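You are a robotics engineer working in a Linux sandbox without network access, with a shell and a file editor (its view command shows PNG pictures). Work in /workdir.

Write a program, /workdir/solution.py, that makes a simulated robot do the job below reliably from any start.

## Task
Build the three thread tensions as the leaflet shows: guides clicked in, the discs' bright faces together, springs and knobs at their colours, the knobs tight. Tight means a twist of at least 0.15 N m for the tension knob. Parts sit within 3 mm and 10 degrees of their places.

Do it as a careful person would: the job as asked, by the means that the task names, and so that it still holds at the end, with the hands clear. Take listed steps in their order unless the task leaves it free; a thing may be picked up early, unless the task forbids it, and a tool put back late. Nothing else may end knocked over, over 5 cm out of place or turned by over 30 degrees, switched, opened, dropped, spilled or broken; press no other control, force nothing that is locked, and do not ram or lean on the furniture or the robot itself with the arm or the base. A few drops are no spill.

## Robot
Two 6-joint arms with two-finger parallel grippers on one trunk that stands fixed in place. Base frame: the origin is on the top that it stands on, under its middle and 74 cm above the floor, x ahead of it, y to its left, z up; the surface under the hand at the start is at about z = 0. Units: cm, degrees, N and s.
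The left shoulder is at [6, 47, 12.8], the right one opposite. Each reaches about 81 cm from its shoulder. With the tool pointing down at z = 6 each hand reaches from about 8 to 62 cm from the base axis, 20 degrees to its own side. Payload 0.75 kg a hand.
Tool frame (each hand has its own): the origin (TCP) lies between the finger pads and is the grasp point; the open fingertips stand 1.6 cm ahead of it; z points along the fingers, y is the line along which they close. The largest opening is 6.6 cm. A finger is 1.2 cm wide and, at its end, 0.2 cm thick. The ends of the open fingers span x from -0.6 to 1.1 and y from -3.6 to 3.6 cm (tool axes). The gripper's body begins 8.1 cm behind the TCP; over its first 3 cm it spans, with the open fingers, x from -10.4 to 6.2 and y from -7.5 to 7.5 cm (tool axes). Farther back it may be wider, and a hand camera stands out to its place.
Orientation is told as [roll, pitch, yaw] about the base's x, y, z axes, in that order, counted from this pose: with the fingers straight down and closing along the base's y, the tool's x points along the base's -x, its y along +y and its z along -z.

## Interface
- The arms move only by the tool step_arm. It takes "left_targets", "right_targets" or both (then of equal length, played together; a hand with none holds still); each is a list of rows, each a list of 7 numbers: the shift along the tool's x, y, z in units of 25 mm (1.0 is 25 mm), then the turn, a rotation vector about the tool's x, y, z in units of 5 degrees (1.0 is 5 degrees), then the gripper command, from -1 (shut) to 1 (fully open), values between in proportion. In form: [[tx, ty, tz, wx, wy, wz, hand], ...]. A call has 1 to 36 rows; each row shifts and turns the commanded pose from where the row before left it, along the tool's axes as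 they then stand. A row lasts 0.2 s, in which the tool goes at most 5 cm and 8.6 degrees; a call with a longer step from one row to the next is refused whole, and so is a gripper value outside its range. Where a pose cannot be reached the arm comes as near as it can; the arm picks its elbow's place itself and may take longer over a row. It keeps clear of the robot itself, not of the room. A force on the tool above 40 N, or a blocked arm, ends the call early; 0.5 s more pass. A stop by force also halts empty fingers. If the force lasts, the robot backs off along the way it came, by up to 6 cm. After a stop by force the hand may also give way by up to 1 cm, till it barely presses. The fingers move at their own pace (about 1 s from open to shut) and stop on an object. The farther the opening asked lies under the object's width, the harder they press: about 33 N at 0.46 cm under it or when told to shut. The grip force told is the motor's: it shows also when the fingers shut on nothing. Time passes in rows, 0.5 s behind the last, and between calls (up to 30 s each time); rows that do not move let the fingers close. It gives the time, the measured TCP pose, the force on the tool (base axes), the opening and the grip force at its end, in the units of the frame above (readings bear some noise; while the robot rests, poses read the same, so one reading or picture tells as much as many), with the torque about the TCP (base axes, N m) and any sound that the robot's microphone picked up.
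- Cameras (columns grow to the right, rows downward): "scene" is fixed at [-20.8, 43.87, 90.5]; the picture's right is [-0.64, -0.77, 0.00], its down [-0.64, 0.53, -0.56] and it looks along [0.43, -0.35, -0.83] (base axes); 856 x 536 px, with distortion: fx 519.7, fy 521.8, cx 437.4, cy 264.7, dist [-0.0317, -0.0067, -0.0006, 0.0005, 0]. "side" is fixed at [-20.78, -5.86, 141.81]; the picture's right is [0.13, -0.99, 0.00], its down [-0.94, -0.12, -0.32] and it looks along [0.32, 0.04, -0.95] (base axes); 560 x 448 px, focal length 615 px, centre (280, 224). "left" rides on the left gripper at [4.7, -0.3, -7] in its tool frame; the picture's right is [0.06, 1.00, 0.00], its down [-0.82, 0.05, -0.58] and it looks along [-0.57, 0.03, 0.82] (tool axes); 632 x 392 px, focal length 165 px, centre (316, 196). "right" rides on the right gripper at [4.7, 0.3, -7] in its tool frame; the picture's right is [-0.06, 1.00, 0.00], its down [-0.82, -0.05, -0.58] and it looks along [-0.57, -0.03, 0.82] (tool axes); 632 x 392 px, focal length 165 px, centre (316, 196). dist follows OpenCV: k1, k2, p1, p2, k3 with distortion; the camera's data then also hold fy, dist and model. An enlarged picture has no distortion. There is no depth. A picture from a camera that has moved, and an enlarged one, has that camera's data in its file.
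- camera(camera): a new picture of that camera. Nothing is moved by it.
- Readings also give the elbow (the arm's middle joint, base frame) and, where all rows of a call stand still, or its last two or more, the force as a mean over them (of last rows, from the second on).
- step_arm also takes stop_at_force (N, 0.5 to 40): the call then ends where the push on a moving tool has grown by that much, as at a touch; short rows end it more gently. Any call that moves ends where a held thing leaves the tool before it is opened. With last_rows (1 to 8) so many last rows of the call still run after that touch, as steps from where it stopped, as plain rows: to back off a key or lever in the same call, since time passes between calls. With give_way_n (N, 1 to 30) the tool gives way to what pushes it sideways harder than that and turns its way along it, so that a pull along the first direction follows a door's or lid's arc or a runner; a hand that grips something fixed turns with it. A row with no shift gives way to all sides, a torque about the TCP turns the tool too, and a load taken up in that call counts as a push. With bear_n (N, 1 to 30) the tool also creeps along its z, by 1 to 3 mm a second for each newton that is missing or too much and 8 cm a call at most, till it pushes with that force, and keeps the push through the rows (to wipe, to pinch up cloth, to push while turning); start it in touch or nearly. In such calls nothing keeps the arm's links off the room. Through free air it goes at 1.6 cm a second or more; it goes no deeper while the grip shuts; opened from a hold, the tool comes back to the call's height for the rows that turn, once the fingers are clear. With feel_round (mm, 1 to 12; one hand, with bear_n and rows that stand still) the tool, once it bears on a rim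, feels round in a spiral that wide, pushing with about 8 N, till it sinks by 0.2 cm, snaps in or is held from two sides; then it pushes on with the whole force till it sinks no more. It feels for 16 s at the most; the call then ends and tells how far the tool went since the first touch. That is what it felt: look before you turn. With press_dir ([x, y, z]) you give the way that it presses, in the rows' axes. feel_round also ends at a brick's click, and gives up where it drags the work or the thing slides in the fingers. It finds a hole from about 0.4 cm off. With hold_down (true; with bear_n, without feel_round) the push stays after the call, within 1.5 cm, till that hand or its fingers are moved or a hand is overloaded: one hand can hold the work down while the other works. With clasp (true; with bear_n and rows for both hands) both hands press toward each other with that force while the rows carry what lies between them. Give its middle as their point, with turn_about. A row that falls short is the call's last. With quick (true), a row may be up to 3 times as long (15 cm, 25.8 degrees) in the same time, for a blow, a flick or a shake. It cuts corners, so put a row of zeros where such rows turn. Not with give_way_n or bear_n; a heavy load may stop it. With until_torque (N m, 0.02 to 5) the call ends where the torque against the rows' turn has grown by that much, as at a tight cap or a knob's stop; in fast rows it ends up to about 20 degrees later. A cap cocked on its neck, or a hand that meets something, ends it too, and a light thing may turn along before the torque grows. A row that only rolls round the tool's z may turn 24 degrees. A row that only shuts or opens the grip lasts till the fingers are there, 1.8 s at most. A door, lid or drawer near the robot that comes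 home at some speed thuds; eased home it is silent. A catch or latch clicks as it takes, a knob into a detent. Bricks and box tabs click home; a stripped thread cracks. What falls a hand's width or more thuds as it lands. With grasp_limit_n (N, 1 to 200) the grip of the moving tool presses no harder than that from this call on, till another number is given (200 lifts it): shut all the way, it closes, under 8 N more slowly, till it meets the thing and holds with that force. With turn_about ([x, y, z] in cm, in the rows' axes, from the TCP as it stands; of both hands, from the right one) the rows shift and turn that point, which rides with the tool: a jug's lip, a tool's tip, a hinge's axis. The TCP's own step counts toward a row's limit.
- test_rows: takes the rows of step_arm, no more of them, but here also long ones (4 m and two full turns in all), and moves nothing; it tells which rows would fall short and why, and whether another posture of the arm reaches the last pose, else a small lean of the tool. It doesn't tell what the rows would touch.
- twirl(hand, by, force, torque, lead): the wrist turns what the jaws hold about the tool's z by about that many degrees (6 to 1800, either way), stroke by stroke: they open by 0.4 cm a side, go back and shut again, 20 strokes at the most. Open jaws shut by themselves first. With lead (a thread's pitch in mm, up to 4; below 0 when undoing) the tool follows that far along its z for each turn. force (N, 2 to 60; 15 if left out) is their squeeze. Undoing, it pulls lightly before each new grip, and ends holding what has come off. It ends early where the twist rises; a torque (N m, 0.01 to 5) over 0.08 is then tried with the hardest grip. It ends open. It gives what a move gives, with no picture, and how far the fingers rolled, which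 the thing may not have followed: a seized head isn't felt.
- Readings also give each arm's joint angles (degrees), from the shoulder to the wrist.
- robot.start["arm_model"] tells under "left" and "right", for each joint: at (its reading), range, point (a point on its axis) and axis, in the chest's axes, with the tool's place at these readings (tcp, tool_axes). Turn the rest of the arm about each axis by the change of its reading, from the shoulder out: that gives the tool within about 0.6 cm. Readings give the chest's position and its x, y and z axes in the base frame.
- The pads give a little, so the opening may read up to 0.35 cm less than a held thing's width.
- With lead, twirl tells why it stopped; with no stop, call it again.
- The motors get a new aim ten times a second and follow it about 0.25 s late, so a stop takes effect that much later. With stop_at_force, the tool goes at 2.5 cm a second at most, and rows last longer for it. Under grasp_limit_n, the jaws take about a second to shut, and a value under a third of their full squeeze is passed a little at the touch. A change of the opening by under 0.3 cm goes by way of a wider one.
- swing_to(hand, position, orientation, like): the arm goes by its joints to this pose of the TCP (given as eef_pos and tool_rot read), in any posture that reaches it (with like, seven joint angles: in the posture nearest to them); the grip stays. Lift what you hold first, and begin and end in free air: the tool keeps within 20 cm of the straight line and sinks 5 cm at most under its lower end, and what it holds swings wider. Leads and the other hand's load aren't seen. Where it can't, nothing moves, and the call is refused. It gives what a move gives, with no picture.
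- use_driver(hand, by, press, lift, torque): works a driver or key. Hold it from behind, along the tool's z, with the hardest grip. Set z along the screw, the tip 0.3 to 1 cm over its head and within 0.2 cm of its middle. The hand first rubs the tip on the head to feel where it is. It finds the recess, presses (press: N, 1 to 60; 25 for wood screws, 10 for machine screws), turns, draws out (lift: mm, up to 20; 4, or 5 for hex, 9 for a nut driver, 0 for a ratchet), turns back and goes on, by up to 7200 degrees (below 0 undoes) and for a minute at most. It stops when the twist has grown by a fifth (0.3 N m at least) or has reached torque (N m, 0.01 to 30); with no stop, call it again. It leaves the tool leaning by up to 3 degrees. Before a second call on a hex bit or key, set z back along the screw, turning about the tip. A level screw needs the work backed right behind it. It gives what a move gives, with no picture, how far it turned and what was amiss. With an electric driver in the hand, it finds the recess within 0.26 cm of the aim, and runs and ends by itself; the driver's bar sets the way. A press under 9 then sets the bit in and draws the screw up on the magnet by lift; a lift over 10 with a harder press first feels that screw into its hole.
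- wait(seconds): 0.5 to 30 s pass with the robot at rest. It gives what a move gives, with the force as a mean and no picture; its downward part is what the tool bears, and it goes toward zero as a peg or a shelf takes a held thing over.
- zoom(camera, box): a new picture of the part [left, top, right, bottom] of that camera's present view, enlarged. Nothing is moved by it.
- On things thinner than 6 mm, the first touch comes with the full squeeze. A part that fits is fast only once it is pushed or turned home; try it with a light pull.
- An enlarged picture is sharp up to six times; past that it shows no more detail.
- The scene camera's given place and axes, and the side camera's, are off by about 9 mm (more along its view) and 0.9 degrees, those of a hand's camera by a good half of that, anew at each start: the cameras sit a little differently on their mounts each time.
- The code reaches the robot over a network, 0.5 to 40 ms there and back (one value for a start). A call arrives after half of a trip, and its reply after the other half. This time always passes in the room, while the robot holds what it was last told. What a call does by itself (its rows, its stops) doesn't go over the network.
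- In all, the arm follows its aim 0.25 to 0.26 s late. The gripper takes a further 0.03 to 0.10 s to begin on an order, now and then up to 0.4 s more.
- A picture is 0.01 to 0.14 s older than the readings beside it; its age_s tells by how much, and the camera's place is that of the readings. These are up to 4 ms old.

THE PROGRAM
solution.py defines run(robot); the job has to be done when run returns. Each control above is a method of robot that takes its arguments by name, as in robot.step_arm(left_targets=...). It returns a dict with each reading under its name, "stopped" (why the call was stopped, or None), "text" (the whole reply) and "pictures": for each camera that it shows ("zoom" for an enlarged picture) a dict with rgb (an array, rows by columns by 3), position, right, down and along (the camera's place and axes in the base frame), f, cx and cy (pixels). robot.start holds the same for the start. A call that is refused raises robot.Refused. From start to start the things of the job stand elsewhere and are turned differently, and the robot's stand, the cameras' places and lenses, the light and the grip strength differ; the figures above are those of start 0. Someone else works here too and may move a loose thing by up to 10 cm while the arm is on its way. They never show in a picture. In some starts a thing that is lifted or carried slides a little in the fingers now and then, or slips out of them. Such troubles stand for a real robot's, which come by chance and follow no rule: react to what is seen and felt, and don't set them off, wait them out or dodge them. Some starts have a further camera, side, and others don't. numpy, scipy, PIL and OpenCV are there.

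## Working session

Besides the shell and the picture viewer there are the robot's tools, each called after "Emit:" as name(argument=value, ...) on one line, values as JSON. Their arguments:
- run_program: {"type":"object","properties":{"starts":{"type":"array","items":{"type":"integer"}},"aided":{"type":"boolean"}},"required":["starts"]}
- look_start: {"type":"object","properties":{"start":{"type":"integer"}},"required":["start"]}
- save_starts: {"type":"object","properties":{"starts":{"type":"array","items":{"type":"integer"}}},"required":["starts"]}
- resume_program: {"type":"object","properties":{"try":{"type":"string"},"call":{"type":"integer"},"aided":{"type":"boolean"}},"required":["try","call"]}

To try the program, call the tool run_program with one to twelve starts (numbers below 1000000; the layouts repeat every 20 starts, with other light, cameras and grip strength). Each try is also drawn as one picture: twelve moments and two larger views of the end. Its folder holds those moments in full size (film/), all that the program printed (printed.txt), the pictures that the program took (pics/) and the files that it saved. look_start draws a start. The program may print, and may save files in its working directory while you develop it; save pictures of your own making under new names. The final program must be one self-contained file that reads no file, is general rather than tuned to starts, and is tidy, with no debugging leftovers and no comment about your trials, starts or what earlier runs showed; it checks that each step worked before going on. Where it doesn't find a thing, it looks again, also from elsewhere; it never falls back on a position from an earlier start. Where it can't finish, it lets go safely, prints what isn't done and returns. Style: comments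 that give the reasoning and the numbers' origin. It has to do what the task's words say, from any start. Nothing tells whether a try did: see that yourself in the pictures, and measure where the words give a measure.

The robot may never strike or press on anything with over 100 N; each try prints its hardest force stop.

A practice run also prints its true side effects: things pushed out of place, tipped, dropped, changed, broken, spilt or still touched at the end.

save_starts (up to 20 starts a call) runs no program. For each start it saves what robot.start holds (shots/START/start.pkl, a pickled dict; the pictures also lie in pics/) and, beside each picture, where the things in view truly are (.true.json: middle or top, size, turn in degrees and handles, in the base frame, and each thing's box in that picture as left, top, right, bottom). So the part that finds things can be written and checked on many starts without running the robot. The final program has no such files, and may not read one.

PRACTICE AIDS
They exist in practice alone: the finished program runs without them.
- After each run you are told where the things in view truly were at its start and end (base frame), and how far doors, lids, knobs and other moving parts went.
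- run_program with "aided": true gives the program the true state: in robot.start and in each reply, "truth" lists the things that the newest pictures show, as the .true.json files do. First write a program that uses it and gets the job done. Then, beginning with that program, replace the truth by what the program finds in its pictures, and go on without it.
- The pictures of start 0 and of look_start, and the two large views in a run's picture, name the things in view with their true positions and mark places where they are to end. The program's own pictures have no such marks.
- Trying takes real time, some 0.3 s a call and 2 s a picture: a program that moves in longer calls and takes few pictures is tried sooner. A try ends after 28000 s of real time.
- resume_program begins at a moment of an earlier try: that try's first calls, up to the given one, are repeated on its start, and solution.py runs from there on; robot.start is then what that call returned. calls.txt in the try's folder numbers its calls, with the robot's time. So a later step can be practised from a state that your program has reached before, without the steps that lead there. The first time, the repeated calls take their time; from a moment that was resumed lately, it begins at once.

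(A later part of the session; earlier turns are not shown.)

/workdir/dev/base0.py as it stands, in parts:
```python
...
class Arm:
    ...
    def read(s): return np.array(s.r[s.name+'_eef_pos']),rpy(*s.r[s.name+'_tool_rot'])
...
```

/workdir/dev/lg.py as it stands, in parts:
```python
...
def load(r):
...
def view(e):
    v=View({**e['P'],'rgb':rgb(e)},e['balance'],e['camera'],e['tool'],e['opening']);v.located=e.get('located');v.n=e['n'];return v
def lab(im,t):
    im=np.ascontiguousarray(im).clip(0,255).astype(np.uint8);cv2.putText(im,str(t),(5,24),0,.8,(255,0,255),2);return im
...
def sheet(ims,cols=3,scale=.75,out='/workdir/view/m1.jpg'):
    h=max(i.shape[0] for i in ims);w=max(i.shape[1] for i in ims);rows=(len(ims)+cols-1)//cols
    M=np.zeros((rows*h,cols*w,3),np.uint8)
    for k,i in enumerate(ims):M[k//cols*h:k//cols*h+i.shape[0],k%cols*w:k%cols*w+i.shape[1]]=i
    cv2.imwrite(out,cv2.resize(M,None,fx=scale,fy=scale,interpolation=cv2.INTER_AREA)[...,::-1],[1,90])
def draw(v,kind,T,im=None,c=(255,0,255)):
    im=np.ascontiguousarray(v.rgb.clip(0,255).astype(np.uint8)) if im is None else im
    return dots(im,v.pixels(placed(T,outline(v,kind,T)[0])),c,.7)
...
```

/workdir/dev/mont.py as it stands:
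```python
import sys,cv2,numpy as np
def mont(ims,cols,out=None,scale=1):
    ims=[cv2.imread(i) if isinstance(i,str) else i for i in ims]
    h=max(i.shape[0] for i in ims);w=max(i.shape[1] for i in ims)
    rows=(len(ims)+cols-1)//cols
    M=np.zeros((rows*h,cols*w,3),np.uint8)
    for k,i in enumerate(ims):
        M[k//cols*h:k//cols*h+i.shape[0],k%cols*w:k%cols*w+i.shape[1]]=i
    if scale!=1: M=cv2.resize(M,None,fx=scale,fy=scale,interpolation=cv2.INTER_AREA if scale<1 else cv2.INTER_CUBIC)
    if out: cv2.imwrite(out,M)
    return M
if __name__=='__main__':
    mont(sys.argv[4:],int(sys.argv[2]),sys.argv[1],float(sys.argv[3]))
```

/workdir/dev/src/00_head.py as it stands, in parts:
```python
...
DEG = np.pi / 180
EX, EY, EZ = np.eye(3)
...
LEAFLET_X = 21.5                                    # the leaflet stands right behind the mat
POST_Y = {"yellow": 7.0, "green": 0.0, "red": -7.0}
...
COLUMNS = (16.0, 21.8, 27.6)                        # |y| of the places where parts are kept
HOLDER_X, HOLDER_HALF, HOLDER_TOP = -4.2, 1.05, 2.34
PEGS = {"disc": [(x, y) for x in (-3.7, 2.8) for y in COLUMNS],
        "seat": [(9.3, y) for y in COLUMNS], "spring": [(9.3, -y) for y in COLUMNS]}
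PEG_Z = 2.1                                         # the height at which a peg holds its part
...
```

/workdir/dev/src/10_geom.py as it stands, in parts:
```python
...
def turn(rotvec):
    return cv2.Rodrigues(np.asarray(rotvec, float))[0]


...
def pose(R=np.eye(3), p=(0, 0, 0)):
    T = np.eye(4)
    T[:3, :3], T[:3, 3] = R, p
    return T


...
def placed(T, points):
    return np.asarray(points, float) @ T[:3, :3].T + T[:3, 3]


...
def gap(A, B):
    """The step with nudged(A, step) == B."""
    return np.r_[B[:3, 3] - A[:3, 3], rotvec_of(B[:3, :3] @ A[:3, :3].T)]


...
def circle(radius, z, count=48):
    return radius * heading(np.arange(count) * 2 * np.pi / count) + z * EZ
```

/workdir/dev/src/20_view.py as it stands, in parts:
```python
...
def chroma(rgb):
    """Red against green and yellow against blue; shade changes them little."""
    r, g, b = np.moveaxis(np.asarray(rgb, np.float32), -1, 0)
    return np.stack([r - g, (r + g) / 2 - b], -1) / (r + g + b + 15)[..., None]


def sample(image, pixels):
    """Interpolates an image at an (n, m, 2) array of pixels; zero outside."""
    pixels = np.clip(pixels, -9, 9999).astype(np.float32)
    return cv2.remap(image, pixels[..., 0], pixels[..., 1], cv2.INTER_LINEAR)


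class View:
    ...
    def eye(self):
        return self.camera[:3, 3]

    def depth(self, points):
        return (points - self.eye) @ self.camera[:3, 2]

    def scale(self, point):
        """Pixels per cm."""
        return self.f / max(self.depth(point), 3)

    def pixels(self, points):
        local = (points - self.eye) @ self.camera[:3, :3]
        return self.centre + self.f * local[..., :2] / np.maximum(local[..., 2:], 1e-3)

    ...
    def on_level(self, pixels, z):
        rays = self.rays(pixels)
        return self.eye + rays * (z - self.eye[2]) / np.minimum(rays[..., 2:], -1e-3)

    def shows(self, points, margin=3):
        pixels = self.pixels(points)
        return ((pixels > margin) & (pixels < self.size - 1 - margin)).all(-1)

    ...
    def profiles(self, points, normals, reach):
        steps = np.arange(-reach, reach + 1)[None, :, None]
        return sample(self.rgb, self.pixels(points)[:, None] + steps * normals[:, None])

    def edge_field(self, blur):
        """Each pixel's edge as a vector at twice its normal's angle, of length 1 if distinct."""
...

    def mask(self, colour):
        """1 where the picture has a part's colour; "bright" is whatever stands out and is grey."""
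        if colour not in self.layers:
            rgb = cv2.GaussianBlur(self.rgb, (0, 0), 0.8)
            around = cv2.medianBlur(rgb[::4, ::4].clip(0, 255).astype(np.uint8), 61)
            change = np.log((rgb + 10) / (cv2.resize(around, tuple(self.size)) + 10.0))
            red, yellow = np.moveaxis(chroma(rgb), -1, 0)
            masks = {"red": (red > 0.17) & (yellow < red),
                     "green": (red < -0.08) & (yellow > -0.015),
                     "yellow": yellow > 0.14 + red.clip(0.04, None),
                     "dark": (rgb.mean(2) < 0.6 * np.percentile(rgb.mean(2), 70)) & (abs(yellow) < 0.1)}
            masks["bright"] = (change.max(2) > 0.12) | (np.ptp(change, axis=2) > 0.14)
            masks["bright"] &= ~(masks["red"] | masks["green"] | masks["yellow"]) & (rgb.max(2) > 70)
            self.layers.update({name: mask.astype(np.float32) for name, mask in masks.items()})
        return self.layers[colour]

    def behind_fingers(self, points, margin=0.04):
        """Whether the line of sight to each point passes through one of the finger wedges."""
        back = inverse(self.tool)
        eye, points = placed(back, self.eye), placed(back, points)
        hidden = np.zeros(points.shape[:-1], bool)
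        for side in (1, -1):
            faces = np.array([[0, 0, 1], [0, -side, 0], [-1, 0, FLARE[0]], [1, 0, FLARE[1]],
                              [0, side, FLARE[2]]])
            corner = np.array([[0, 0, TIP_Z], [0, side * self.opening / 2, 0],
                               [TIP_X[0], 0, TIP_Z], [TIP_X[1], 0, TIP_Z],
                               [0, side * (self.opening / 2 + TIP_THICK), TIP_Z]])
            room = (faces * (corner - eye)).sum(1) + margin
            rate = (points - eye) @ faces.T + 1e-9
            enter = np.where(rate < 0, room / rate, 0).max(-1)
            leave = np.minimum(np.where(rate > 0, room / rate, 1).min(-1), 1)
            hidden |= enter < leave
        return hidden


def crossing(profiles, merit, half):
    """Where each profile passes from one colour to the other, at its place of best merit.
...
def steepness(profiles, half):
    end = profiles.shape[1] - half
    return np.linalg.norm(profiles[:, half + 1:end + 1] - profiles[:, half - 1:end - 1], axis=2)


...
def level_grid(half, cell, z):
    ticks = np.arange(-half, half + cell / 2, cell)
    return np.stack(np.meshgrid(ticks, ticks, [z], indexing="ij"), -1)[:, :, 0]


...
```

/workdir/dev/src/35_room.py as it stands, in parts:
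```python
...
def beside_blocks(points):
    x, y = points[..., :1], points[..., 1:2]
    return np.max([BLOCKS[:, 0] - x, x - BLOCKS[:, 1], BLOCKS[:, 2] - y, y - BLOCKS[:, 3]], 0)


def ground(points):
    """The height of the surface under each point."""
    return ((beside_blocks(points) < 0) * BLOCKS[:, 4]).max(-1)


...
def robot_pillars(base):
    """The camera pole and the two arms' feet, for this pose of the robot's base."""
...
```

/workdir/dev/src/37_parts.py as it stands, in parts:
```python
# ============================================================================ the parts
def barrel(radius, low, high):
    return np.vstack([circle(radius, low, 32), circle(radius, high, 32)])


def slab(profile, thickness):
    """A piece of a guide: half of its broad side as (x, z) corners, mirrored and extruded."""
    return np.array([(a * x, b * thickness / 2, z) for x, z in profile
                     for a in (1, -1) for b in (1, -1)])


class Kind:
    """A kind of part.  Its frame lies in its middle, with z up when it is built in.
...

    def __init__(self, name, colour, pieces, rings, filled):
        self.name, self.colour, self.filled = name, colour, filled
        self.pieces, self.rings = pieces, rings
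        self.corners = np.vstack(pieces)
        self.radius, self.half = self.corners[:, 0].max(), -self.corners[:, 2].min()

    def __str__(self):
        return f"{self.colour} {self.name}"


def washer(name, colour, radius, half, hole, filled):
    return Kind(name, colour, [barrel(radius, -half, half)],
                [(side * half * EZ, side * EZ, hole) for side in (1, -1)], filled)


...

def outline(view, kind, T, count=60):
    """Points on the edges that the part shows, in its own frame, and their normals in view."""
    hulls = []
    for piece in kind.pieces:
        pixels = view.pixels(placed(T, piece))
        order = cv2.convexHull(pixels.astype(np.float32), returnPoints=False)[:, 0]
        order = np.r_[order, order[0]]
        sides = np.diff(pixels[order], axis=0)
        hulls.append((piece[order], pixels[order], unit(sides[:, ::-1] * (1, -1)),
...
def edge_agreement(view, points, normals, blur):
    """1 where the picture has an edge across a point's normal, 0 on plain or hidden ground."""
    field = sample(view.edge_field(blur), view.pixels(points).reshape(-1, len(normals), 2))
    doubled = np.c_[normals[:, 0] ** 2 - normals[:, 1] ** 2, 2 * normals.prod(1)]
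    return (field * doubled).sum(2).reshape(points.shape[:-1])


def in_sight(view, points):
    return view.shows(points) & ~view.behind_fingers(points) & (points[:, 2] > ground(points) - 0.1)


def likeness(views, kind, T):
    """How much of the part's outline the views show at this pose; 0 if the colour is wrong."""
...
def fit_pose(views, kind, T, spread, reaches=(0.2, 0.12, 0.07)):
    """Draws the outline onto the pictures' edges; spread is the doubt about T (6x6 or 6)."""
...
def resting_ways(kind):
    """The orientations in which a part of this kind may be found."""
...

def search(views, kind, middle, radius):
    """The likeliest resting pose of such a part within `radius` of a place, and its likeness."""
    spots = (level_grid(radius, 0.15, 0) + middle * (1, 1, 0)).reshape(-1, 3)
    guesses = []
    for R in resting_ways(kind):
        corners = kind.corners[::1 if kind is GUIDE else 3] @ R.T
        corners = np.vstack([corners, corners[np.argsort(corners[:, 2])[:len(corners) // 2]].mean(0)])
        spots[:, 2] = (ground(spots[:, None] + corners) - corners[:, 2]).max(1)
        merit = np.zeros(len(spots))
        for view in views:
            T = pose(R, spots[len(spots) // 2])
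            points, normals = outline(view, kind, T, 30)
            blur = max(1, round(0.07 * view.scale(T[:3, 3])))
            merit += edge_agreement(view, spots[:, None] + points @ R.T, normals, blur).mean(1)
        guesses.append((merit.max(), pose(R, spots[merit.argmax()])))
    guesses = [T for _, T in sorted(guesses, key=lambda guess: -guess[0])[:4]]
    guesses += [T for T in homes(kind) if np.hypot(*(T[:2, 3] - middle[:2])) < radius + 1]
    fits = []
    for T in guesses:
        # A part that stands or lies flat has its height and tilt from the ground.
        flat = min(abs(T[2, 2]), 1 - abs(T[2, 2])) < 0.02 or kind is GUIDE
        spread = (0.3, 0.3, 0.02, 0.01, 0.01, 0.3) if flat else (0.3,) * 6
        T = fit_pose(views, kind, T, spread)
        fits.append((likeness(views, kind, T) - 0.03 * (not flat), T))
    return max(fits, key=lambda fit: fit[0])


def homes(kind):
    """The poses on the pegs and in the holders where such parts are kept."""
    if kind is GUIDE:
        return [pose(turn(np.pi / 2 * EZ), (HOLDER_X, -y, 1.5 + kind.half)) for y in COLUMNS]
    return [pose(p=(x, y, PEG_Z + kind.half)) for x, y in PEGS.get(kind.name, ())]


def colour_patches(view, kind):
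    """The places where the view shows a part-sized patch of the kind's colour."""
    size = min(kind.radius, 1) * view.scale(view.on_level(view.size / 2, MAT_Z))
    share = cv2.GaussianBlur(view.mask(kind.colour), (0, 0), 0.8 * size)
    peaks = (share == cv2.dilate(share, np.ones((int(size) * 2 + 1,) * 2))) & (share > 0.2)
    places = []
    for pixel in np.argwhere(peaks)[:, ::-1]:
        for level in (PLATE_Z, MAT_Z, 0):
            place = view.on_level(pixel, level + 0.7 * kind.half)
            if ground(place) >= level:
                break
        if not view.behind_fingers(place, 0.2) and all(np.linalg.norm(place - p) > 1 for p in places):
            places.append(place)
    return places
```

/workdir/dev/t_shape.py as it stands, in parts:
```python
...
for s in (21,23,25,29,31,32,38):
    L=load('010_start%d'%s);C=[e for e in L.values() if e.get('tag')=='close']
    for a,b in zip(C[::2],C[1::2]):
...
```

View /workdir/view/m1.jpg

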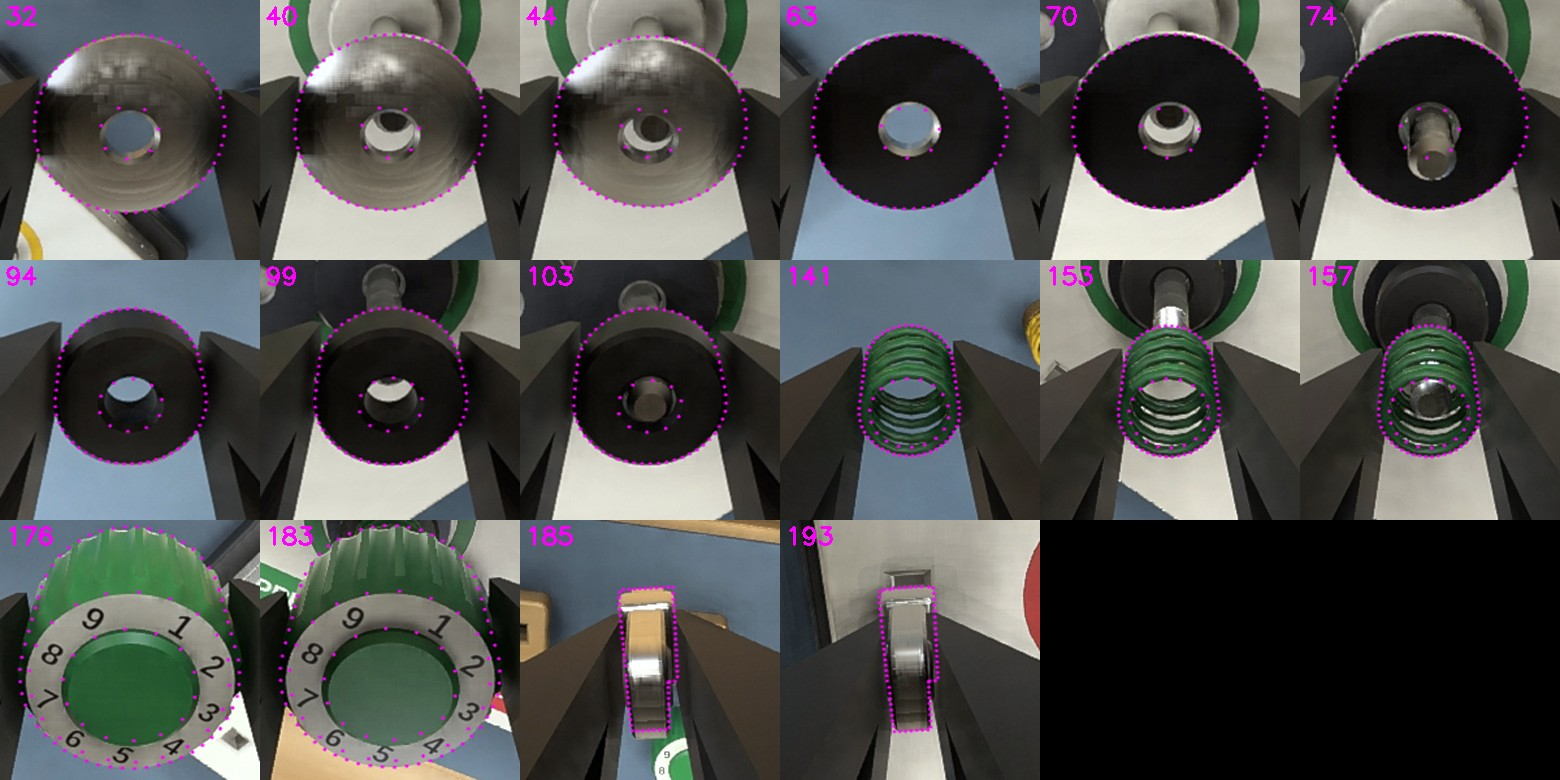

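```bash
cd /workdir; cat > dev/t_shape2.py <<'E'
from lg import *
from scipy.optimize import minimize
P={'b':(-3.7,16,2.25),'d':(2.8,16,2.25),'seat':(9.3,16,2.5),'spring':(9.3,-27.6,2.85),'knob':None}
D={k:[] for k in P}
for r in('008','009_start7','009_start14'):
    L=load(r);P['knob']=(2.3,-16,2.4) if '14' in r else(-.3,-15.3,2.4)
    for k,p in P.items():
        E=[e for e in L.values() if e['name']=='zoom' and np.hypot(*(e['tool'][:2,3]-p[:2]))<1 and e['tool'][2,3]<8 and not(r=='008' and e['side']=='left')]
        D[k]+=[(view(e),pose(p=p)) for e in E[:2]]
def lathe(prof,rings):return Kind('x','dark',[np.vstack([circle(r,z,32) for r,z in prof])],[(z*EZ,EZ,r) for r,z in rings],0)
def cost(k,data):
    c=[]
    for v,T in data:
        p,n=outline(v,k,T,100);p=placed(T,p);s=in_sight(v,p);pr=np.log(v.profiles(p[s],n[s],5)+20);f,o=crossing(pr,np.tanh(4*steepness(pr,2))-.25,2)
        c.append(np.where(f,np.log(1+np.minimum(o*o,9)),2.3).mean())
    return np.mean(c)
def opt(name,make,x):
    x=np.array(x,float);data=D[name]
    for step in(.04,.03,.02,.01,.01,.005):
        data=[(v,fit_pose([v],make(x),T,(.2,.2,1e-4,1e-4,1e-4,1e-4),(.12,.07))) for v,T in data]
        b=cost(make(x),data)
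        for i in range(len(x)):
            for d in(step,-step):
                while 1:
                    y=x.copy();y[i]+=d;s=cost(make(y),data)
                    if s>=b:break
                    x,b=y,s
    print(name,'%.3f'%b,x.round(3).tolist())
    for (v,T),(_,T0) in zip(data,D[name]):print('   ',gap(T0,T)[:2],gap(T,fit_pose([v],make(x),T,(.3,.3,.3,.2,.2,.01),(.12,.07,.07)))/U)
opt('b',lambda x:lathe([(x[0],x[1]),(x[0],x[2])],[(x[3],x[4])]),[1.3,-.15,0,.4,.15])
opt('d',lambda x:lathe([(x[0],x[1]),(x[0],x[2])],[(x[3],x[4])]),[1.3,0,.15,.4,.15])
opt('seat',lambda x:lathe([(x[0],x[1]),(x[0],x[2])],[(x[3],x[4])]),[1,-.35,.3,.4,.4])
opt('spring',lambda x:lathe([(x[0],x[1]),(x[0],x[2])],[(x[3],x[4])]),[.68,-.72,.72,.55,.7])
opt('knob',lambda x:lathe([(x[0],x[1]),(x[2],x[3])],[(x[4],x[5]),(x[6],x[7])]),[1.48,-1.07,1.42,.92,1.36,.95,.88,.97])
E
python3 dev/t_shape2.py
```

```text
b 0.164 [1.3, -0.1, 0.0, 0.395, 0.19]
    [ 0.   -0.02] [-0.03  0.02  0.11  0.99  1.42  0.02]
    [ 0.01 -0.02] [-0.01  0.01  0.03  0.14  0.66 -0.  ]
    [ 0.01 -0.03] [-0.02  0.01  0.06  0.86  1.18  0.  ]
    [ 0.   -0.04] [-0.01  0.01  0.02  0.05  0.83  0.01]
d 0.351 [1.3, -0.07, 0.14, 0.41, 0.12]
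    [ 0.03 -0.02] [-0.   -0.    0.08  3.81  3.72 -0.  ]
    [ 0.04 -0.03] [-0.02  0.01  0.06  1.23  1.24  0.  ]
    [ 0.   -0.02] [ 0.01 -0.01  0.04  3.84  3.39  0.01]
    [ 0.04 -0.02] [-0.03  0.03  0.08  0.79  2.43  0.01]
seat 0.298 [1.0, -0.295, 0.33, 0.42, 0.44]
    [-0.01 -0.01] [ 0.  0. -0.  1. -0. -0.]
    [ 0.01 -0.01] [ 0.   -0.    0.01  2.23  1.81 -0.03]
    [ 0.01 -0.01] [-0.01  0.01  0.02  0.94 -0.14  0.01]
    [-0.01 -0.01] [-0.    0.    0.01  1.04  2.23  0.05]
spring 0.301 [0.68, -0.685, 0.715, 0.545, 0.75]
    [-0.02 -0.01] [-0.02 -0.02  0.07  0.53 -1.56 -0.01]
    [-0.01 -0.01] [ 0.01  0.   -0.01 -0.11  0.09  0.  ]
    [-0.03 -0.01] [ 0.01  0.   -0.02  0.07 -0.89  0.01]
    [-0.01  0.01] [ 0.01  0.01 -0.03 -0.02  0.17 -0.01]
    [-0.03  0.01] [-0.02 -0.03  0.08  0.56 -1.27 -0.01]
    [-0.02  0.02] [-0.02 -0.03  0.06 -0.22 -0.35 -0.01]
knob 0.404 [1.48, -0.96, 1.375, 0.97, 1.365, 0.975, 0.91, 1.015]
    [ 0.01 -0.  ] [ 0.01  0.01 -0.02  0.14 -0.33  0.03]
    [-0.   -0.01] [ 0.01  0.01 -0.01  0.19 -0.03 -0.05]
    [ 0.01 -0.01] [ 0.01  0.02 -0.02  0.92  0.01  0.01]
    [-0.01 -0.02] [ 0.02  0.01 -0.03  0.05 -0.2  -0.06]
    [-0.02 -0.02] [ 0.01  0.02 -0.03  0.65 -0.07 -0.02]
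    [-0.02 -0.03] [ 0.02  0.02 -0.03  0.34 -0.07  0.02]
```

```bash
cd /workdir; python3 - <<'E'
s=open('/workdir/dev/src/37_parts.py').read()
i=s.index('def washer');j=s.index('def outline')
s=s[:i]+'''def turned_part(name, colour, profile, rings, half, filled):
    """A round part from (radius, z) pairs; a ring lies on the face on its side of the middle."""
    return Kind(name, colour, [np.vstack([circle(r, z, 32) for r, z in profile])],
                [(z * EZ, np.sign(z) * EZ, r) for r, z in rings], half, filled)


GUIDE = Kind("guide", "bright",
             [slab([(0.38, -1.45), (0.38, -0.6)], 0.47), slab([(0.69, -0.6), (0.69, -0.18)], 0.8),
              slab([(0.69, -0.18), (0.69, 1.04), (0.57, 1.33), (0.28, 1.45)], 0.5)],
             [(np.array([0, side * 0.27, 0.8]), side * EY, 0.18) for side in (1, -1)], 1.45, 0.2)
# The six discs are alike; they are told apart by the face that is up.
BRIGHT_DISC = turned_part("disc", "bright", [(1.3, -0.11), (1.3, 0)], [(0.4, 0.18)], 0.15, 0.3)
DARK_DISC = turned_part("disc", "dark", [(1.3, -0.02), (1.3, 0.13)], [(0.41, 0.12)], 0.15, 0.6)
SEAT = turned_part("seat", "dark", [(1, -0.3), (1, 0.32)], [(0.42, 0.42), (0.42, -0.42)], 0.4, 0.6)
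SPRINGS = {colour: turned_part("spring", colour, [(0.68, -0.7), (0.68, 0.71)],
                               [(0.545, 0.75), (0.545, -0.75)], 0.75, 0.35) for colour in POST_Y}
KNOBS = {colour: turned_part("knob", colour, [(1.48, -0.98), (1.39, 0.96)],
                             [(1.365, 0.97), (0.9, 1.0)], 1.1, 0.35) for colour in POST_Y}
KINDS = [*KNOBS.values(), *SPRINGS.values(), DARK_DISC, SEAT, BRIGHT_DISC, GUIDE]


'''+s[j:]
i=s.index('def barrel');j=s.index('def slab');s=s[:i]+s[j:]
s=s.replace("def __init__(self, name, colour, pieces, rings, filled):","def __init__(self, name, colour, pieces, rings, half, filled):")
s=s.replace("""        self.corners = np.vstack(pieces)
        self.radius, self.half = self.corners[:, 0].max(), -self.corners[:, 2].min()
""","""        self.corners = np.vstack(pieces)
        self.radius, self.half = self.corners[:, 0].max(), half
        if len(pieces) == 1:        # the outline leaves out the chamfers on which the part rests
            self.corners = np.vstack([circle(self.radius, z, 12) for z in (-half, half)])
""")
s=s.replace("corners = kind.corners[::1 if kind is GUIDE else 3] @ R.T","corners = kind.corners @ R.T")
s=s.replace('''def in_sight(view, points):
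    return view.shows(points) & ~view.behind_fingers(points) &''','''def in_sight(view, points):
    return view.shows(points) & ~view.behind_fingers(points, -0.03) &''')
open('/workdir/dev/src/37_parts.py','w').write(s)
E
cat > dev/t_gaze.py <<'E'
from lg import *
import time
ims=[]
for s in (21,23,25,29,31,32,38):
    L=load('010_start%d'%s);C=[e for e in L.values() if e.get('tag')=='gaze']
    for e in C[:3:2]:
        v=view(e);t0=time.time();im=lab(v.rgb,'%d:%d'%(s,v.n));n=0
        for k in KINDS:
            for p in colour_patches(v,k):
                sc,T=search([v],k,p,1.05);n+=1
                if sc>.25:
                    c=(255,0,255) if k is GUIDE else(0,255,255);draw(v,k,T,im,c);u=v.pixels(T[:3,3]).astype(int);cv2.putText(im,'%s%d'%(k.name[:2],sc*100),(u[0]+15,u[1]-25+12*['knob','spring','disc','seat','guide'].index(k.name)),0,.55,c,2)
        ims.append(im);print(s,n,'%.1fs'%(time.time()-t0),end='; ')
sheet(ims[:12],3,.85)
E
python3 dev/t_gaze.py
```

```text
21 99 6.3s; 21 83 4.5s; 23 69 3.7s; 23 79 4.5s; 25 74 4.1s; 25 75 4.2s; 29 84 4.7s; 29 73 4.3s; 31 65 4.2s; 31 82 4.7s; 32 74 4.6s; 32 77 4.6s; 38 100 6.6s; 38 76 4.5s; 
```

View /workdir/view/m1.jpg

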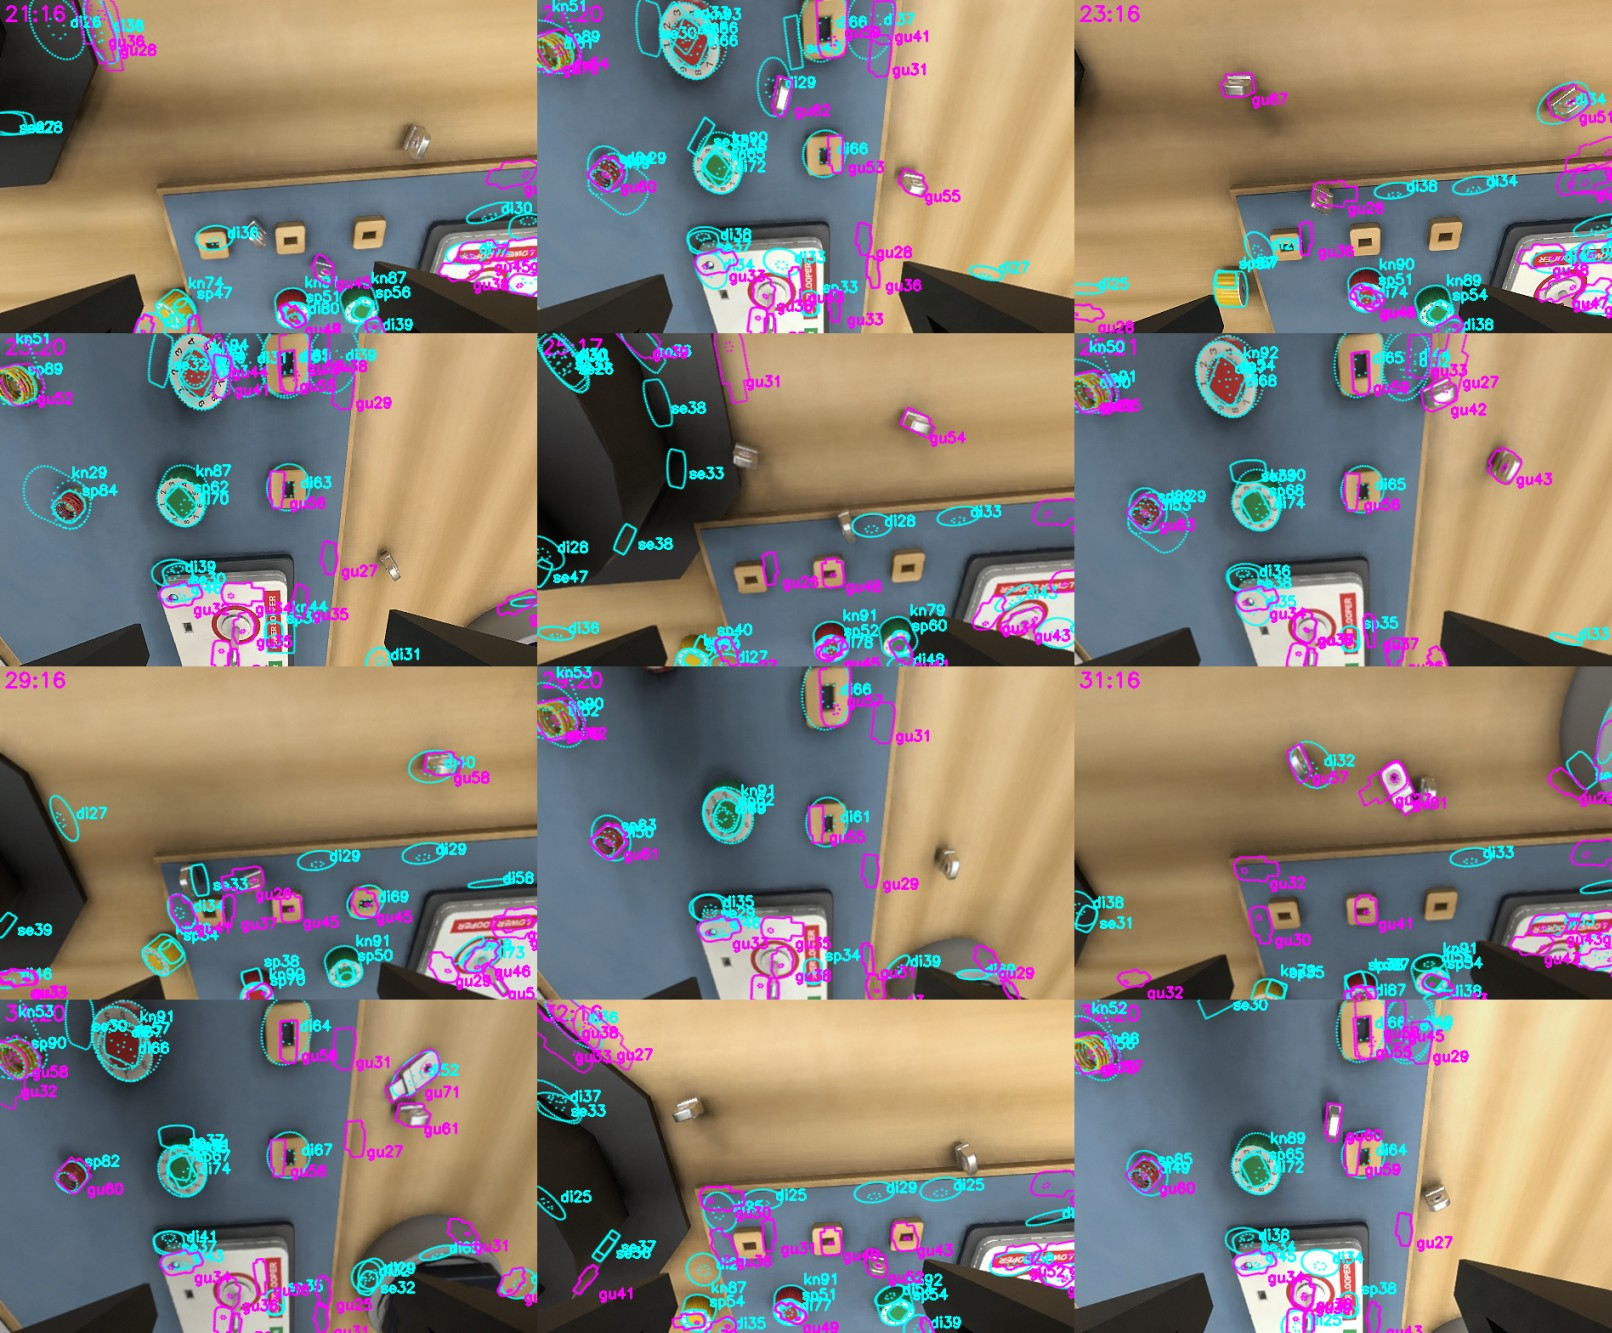

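```bash
cd /workdir; cat > dev/t_m.py <<'E'
from lg import *
ims=[]
for s,i in ((21,0),(23,2),(25,0),(29,0),(31,0),(32,0)):
    L=load('010_start%d'%s);e=[e for e in L.values() if e.get('tag')=='gaze'][i]
    v=view(e);rgb_=cv2.GaussianBlur(v.rgb,(0,0),.8);r,y=np.moveaxis(chroma(rgb_),-1,0)
    m=(y>-.025)&(y<.085)&(abs(r-.5*y)<.04)&(rgb_.max(2)>60)
    im=lab(v.rgb,s);im[m]=(255,0,255);ims.append(im)
sheet(ims,3,.8)
E
python3 dev/t_m.py
```

```text
(no output)
```

View /workdir/view/m1.jpg

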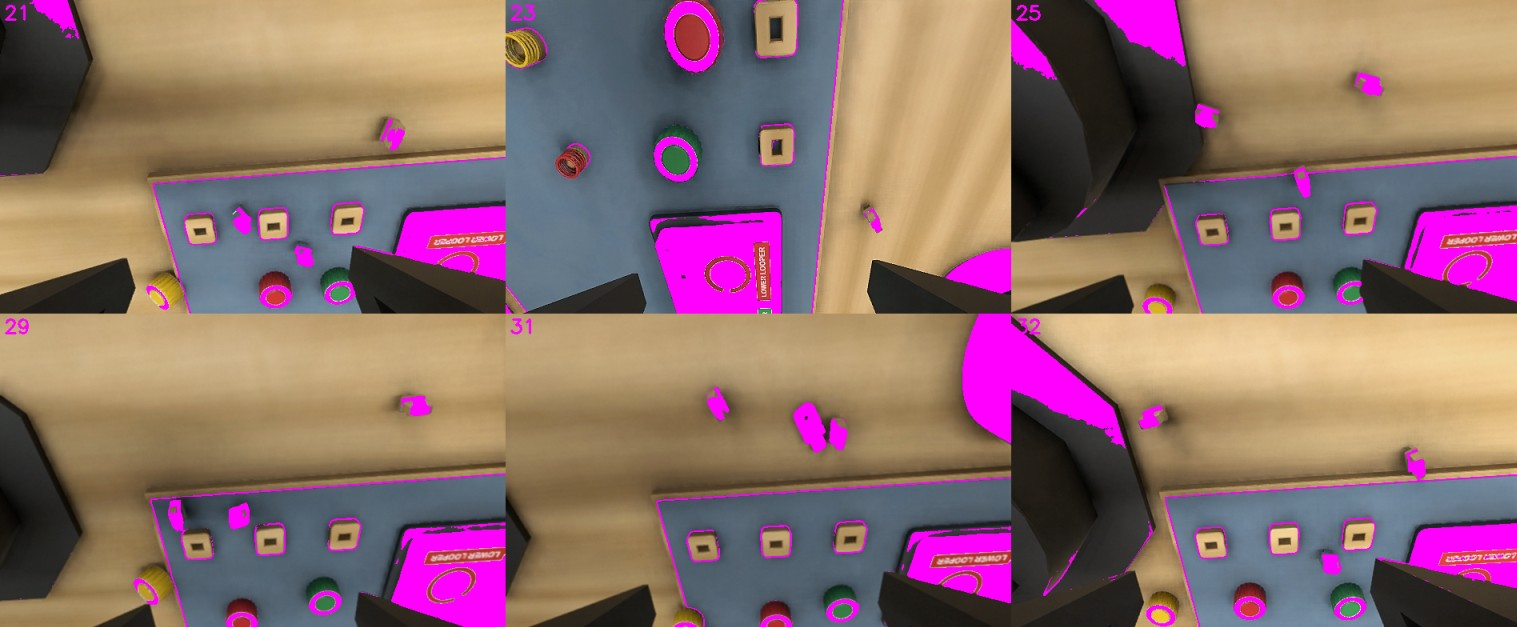

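```bash
cd /workdir; python3 - <<'E'
s=open('/workdir/dev/src/20_view.py').read()
i=s.index('    def mask(');j=s.index('    def behind_fingers')
s=s[:i]+'''    def mask(self, colour):
        """1 where the picture has a part's colour.  Chrome is grey, unlike mat and wood."""
        if colour not in self.layers:
            rgb = cv2.GaussianBlur(self.rgb, (0, 0), 0.8)
            (red, yellow), light = np.moveaxis(chroma(rgb), -1, 0), rgb.mean(2)
            dark = light < 0.5 * np.clip(np.percentile(light, 75), 110, 170)
            grey = (abs(yellow - 0.03) < 0.055) & (abs(red - yellow / 2) < 0.04) & ~dark
            masks = {"red": (red > 0.17) & (yellow < red),
                     "green": (red < -0.08) & (yellow > -0.015),
                     "yellow": yellow > 0.14 + red.clip(0.04, None),
                     "dark": dark & (abs(yellow) < 0.1) & (abs(red) < 0.08),
                     # Wood and mat blend into a thin grey line where they meet.
                     "bright": cv2.morphologyEx(np.uint8(grey), cv2.MORPH_OPEN, np.ones((3, 3)))}
            self.layers.update({name: mask.astype(np.float32) for name, mask in masks.items()})
        return self.layers[colour]

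'''+s[j:]
open('/workdir/dev/src/20_view.py','w').write(s)
s=open('/workdir/dev/src/37_parts.py').read()
i=s.index('def search(')
s=s[:i]+'''def homes(kind):
    """The poses on the pegs and in the holders where such parts are kept."""
    if kind is GUIDE:
        return [pose(turn(np.pi / 2 * EZ), (HOLDER_X, -y, 1.5 + kind.half)) for y in COLUMNS]
    return [pose(p=(x, y, PEG_Z + kind.half)) for x, y in PEGS.get(kind.name, ())]


def rest_height(kind, R, spots):
    """The height of a part's middle when it is lowered onto the ground at each spot."""
    corners = kind.corners @ R.T
    lower = corners[np.argsort(corners[:, 2])[:len(corners) // 2]]
    corners = np.vstack([corners, lower.mean(0)])           # it may lie across an edge
    return (ground(spots[..., None, :] + corners) - corners[:, 2]).max(-1)


class Part:
    """A part that has been seen, and how well the pictures bore that out."""

    def __init__(self, kind, T, likeness=1.0):
        self.kind, self.pose, self.likeness = kind, T, likeness

    @property
    def place(self):
        return self.pose[:3, 3]

    @property
    def upright(self):
        return self.pose[2, 2] > np.cos(10 * DEG)

    @property
    def credible(self):
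        """A guide mirrors the table, so half its outline is all that it shows; on the plate,
        whose print has edges of its own, it must show more."""
        if self.kind is not GUIDE:
            return self.likeness > 0.6
        return self.likeness > (0.53 if beside_blocks(self.place)[1] < 1 else 0.33)

    def pillars(self):
        if self.kind is GUIDE:
            spots = [(x, 0, z) for x in (-0.35, 0.35) for z in (-0.4, 0.3, 1.1)] + [(0, 0, -1.1)]
            return [(x, y, 0.4, z + 0.35) for x, y, z in placed(self.pose, spots)]
        corners = self.kind.corners @ self.pose[:3, :3].T
        return [(*self.place[:2], np.hypot(*corners.T[:2]).max(),
                 self.place[2] + corners[:, 2].max())]


def apart(points, others):
    """The distance, seen from above, from each point to the nearest of the others."""
    others = np.reshape(others, (-1, 3))
    return np.linalg.norm(points[..., None, :2] - others[:, :2], axis=-1).min(-1, initial=999)


def search(views, kind, places, radius, taken=()):
    """The likeliest such part at rest within `radius` of the places, off the taken ones."""
    spots = (level_grid(4, 0.15, 0) + np.mean(places, axis=0)).reshape(-1, 3)
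    spots = spots[(apart(spots, places) < radius) & (apart(spots, taken) > 0.9)]
    guesses = []
    for R in resting_ways(kind) if len(spots) else []:
        spots[:, 2] = rest_height(kind, R, spots)
        T, merit = pose(R, spots.mean(0)), np.zeros(len(spots))
        for view in views:
            points, normals = outline(view, kind, T, 30)
            blur = max(1, round(0.07 * view.scale(T[:3, 3])))
            merit += edge_agreement(view, spots[:, None] + points @ R.T, normals, blur).mean(1)
            core = view.pixels(spots[:, None] + 0.6 * points[::4] @ R.T)
            merit += 0.3 * sample(view.mask(kind.colour), core).mean(1)
        guesses.append((merit.max(), pose(R, spots[merit.argmax()])))
    guesses = [T for _, T in sorted(guesses[1:], key=lambda guess: -guess[0])[:4] + guesses[:1]]
    guesses += [T for T in homes(kind) if apart(T[:3, 3], places) < radius + 0.5]
    parts = [Part(kind, np.eye(4), 0)]
    for T in guesses:
        # A part that stands or lies flat has its height and tilt from the ground.
        flat = abs(T[2, 2]) < 0.15 or abs(T[2, 2]) > 0.98
        T = fit_pose(views, kind, T, (0.3, 0.3, 0.02, 0.01, 0.01, 0.3) if flat else (0.3,) * 6)
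        parts.append(Part(kind, T, likeness(views, kind, T) - (0 if flat else 0.05)))
    return max(parts, key=lambda part: part.likeness)


def parts_in(view, fixtures):
    """All loose parts that a view shows, apart from what lies within the given pillars."""
    def strike_out(points):
        hull = cv2.convexHull(view.pixels(points).clip(-3000, 3000).astype(np.int32))
        cv2.fillConvexPoly(unexplained, hull, 0)

    # Only what has edges near it can be a part; plain grey is the plate or the robot.
    unexplained = np.float32(np.linalg.norm(view.edge_field(1), axis=2) > 0.5)
    unexplained = cv2.dilate(unexplained, np.ones((7, 7)))
    for x, y, radius, top in fixtures:
        strike_out(np.vstack([circle(radius, z, 16) for z in (ground(np.r_[x, y]), min(top, 16))])
                   + (x, y, 0))
    found = []
    for colour in (*POST_Y, "dark", "bright"):
        kinds, mask = [kind for kind in KINDS if kind.colour == colour], view.mask(colour).copy()
        for _ in range(150):
            share = cv2.GaussianBlur(mask * unexplained, (0, 0), 7)
            _, most, _, pixel = cv2.minMaxLoc(share)
            if most < 0.2:
                break
            ray = np.array([view.on_level(pixel, z) for z in np.arange(6.6, 0, -0.3)])
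            height = np.minimum.accumulate(ray[:, 2] - ground(ray))
            ray = ray[(height > -1.3) & (height < 2 * max(kind.half for kind in kinds) + 0.3)]
            part = None
            if (len(ray) and view.depth(ray[0]) < 45 and ray[0, 0] < LEAFLET_X
                    and not view.behind_fingers(ray[0], 0.15)):
                taken = [part.place for part in found]
                part = max((search([view], kind, ray, 1.0, taken) for kind in kinds),
                           key=lambda part: part.likeness)
            if part and part.credible:
                found.append(part)
                strike_out(placed(part.pose, 1.15 * part.kind.corners))
            else:
                cv2.circle(mask, pixel, 20, 0, -1)
    return found


'''
open('/workdir/dev/src/37_parts.py','w').write(s)
E
cat > dev/t_gaze.py <<'E'
from lg import *
import time
ims=[]
for s in (21,23,25,29,31,32,38):
    L=load('010_start%d'%s);C=[e for e in L.values() if e.get('tag')=='gaze']
    for e in C:
        v=view(e);t0=time.time()
        P=parts_in(v,np.vstack([robot_pillars(e['base']),[[0,y,2,9.5] for y in(-7,0,7)]]))
        print(s,v.n,'%.0fs'%(time.time()-t0),*['%s%s(%.1f,%.1f)%s%d'%(p.kind.colour[0],p.kind.name[:2],*p.place[:2],'' if p.upright else 'T',p.likeness*100) for p in P if not(p.kind.name=='spring' and apart(p.place,[h[:3,3] for h in homes(p.kind)])<.3 and p.upright)])
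E
python3 dev/t_gaze.py
```

```text
21 16 4s ykn(2.1,-32.2)T72 gkn(2.3,-16.0)87 rkn(2.3,-21.8)91 bgu(-5.3,-24.2)46 bgu(-1.8,-19.3)45 bgu(-10.1,-13.8)55 bdi(-1.2,-7.3)T71
21 18 5s ykn(2.1,-32.2)T78 gkn(2.3,-16.0)91 rkn(2.3,-21.8)92 bgu(-2.2,-11.5)T53 bgu(-1.8,-19.4)69
21 20 7s gkn(2.3,-16.0)90 rkn(2.3,-21.8)93 bgu(-1.9,-19.3)63 bgu(-10.1,-13.8)51 bgu(-3.6,-7.3)53
21 22 2s ykn(2.1,-32.2)T84 gkn(2.3,-16.3)T89 rkn(2.3,-21.8)90 bgu(-5.4,-24.2)42 bgu(-1.8,-18.8)T40
23 16 4s ykn(-0.2,-33.1)T67 gkn(2.3,-16.0)89 rkn(0.1,-21.8)90 bdi(-4.5,-6.9)T61 bgu(-13.8,-28.6)57 bgu(-11.8,-10.0)51 bgu(-7.9,-24.6)46 bdi(-0.6,-7.3)T63
23 18 5s ykn(-0.3,-33.1)T72 gkn(2.3,-16.0)89 rkn(0.1,-21.8)91 bgu(-1.9,-11.5)T54
23 20 7s gkn(2.3,-16.0)87 rkn(0.1,-21.9)85 bgu(-11.9,-10.1)40
23 22 2s ykn(-0.4,-33.1)T80 gkn(2.2,-16.3)T85 rkn(0.1,-21.8)90 bgu(-7.8,-24.6)35 bgu(-13.9,-28.4)49
25 17 4s ykn(3.7,-34.5)86 gkn(2.2,-16.0)T77 rkn(2.4,-21.8)91 bgu(-12.8,-16.5)58 bgu(-7.9,-20.6)55 bdi(-0.7,-7.5)T62 bgu(-12.0,-26.5)66
25 19 4s ykn(3.7,-34.5)88 gkn(2.3,-16.0)91 rkn(2.3,-21.8)93 bgu(-1.9,-11.8)T53 bdi(-1.2,-11.3)T64
25 21 6s gkn(2.3,-16.0)90 rkn(2.3,-21.8)92 dse(-2.7,-22.2)T60 bgu(-8.0,-20.6)59 bgu(-12.9,-16.6)43 bgu(-3.6,-7.4)54
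25 23 1s ysp(9.6,-21.2)72 ykn(3.7,-34.5)91 gkn(2.0,-17.2)T75 rkn(2.3,-21.8)91 bgu(-7.9,-20.7)36 bgu(-12.0,-26.4)36
29 16 6s ykn(-0.1,-32.4)T74 gkn(1.6,-17.1)91 rkn(3.6,-24.7)87 bgu(-6.9,-24.0)50 bgu(-12.5,-12.7)51 bdi(-0.3,-6.9)67 bdi(-0.7,-7.7)T66 bgu(-7.2,-28.4)59
29 18 5s ykn(-0.2,-32.4)T78 gkn(1.6,-17.1)93 rkn(3.5,-24.7)92 bgu(-2.2,-11.8)T53
29 20 7s gkn(1.6,-17.1)90 bgu(-12.6,-12.8)40 bdi(-0.2,-7.7)T65 bgu(-3.6,-7.6)56
29 22 3s ysp(-0.1,-32.3)61 gkn(1.6,-17.0)86 rkn(3.5,-24.6)92 bgu(-7.3,-28.4)46 bgu(-6.9,-24.0)38 bgu(0.9,-33.2)36 bgu(-1.2,-33.0)45 bgu(-1.3,-32.1)38
31 16 5s ykn(4.1,-30.6)T79 gkn(2.4,-16.0)91 rkn(3.9,-22.0)88 bgu(-11.5,-19.2)T81 bgu(-11.4,-17.7)62 bgu(-13.4,-25.2)56 bdi(-1.1,-7.3)T72
31 18 5s ykn(4.1,-30.6)85 gkn(2.3,-16.0)91 rkn(3.8,-22.0)92 bgu(-2.0,-11.8)T55
31 20 8s gkn(2.3,-16.0)90 rkn(3.8,-22.0)91 bgu(-11.5,-19.3)T72 bgu(-11.6,-17.6)55 bgu(-3.7,-6.9)53 bgu(-12.1,-1.3)44
31 22 2s ykn(4.1,-30.6)90 gkn(2.2,-16.3)T90 gsp(9.8,-27.2)79 rkn(3.8,-21.9)90 bgu(-11.5,-19.2)T57 bgu(-11.5,-17.6)43 bgu(-13.5,-25.1)46
32 16 3s ykn(3.3,-33.8)87 gkn(2.3,-16.0)92 rkn(1.8,-25.0)91 bgu(-2.4,-18.2)53 bgu(-12.8,-29.8)66 bgu(-9.1,-12.8)46 bdi(-4.6,-7.0)T61
32 18 5s ykn(3.2,-33.8)87 gkn(2.3,-16.0)90 rkn(1.7,-25.0)92 bgu(-2.5,-18.1)71
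32 20 6s gkn(2.3,-16.0)90 bgu(-4.0,-5.7)59 bgu(-2.5,-18.1)63 bgu(-9.2,-12.8)47 bdi(0.1,-7.5)T64
32 22 1s ykn(3.2,-33.8)90 gkn(2.3,-16.3)T91 rkn(1.7,-25.0)92 bgu(-2.5,-17.8)38 bgu(-12.9,-29.7)50
38 16 4s ykn(0.3,-36.0)71 gkn(4.8,-16.6)89 rkn(2.4,-21.8)91 bgu(-11.1,-15.8)T77 bgu(-9.6,-23.5)65 bgu(-11.3,-30.6)43 bdi(-0.9,-7.2)T67
38 18 5s ykn(0.3,-36.0)89 gkn(4.7,-16.6)92 rkn(2.3,-21.8)93 bgu(-2.2,-11.6)T55
38 20 7s gkn(4.7,-16.6)90 rkn(2.3,-21.8)93 bgu(-11.1,-16.0)T62 bgu(-3.6,-7.0)54 bgu(-4.0,-5.4)53 bdi(-0.1,-7.5)73
38 22 2s ykn(0.3,-35.9)92 gkn(4.6,-16.9)T87 rkn(2.3,-21.8)91 bdi(23.3,-16.8)T87 bgu(-11.4,-30.6)47 bgu(-11.0,-15.8)T34 bgu(-9.7,-23.4)39 bdi(22.4,-17.5)T78 bdi(21.8,-18.3)T64
```

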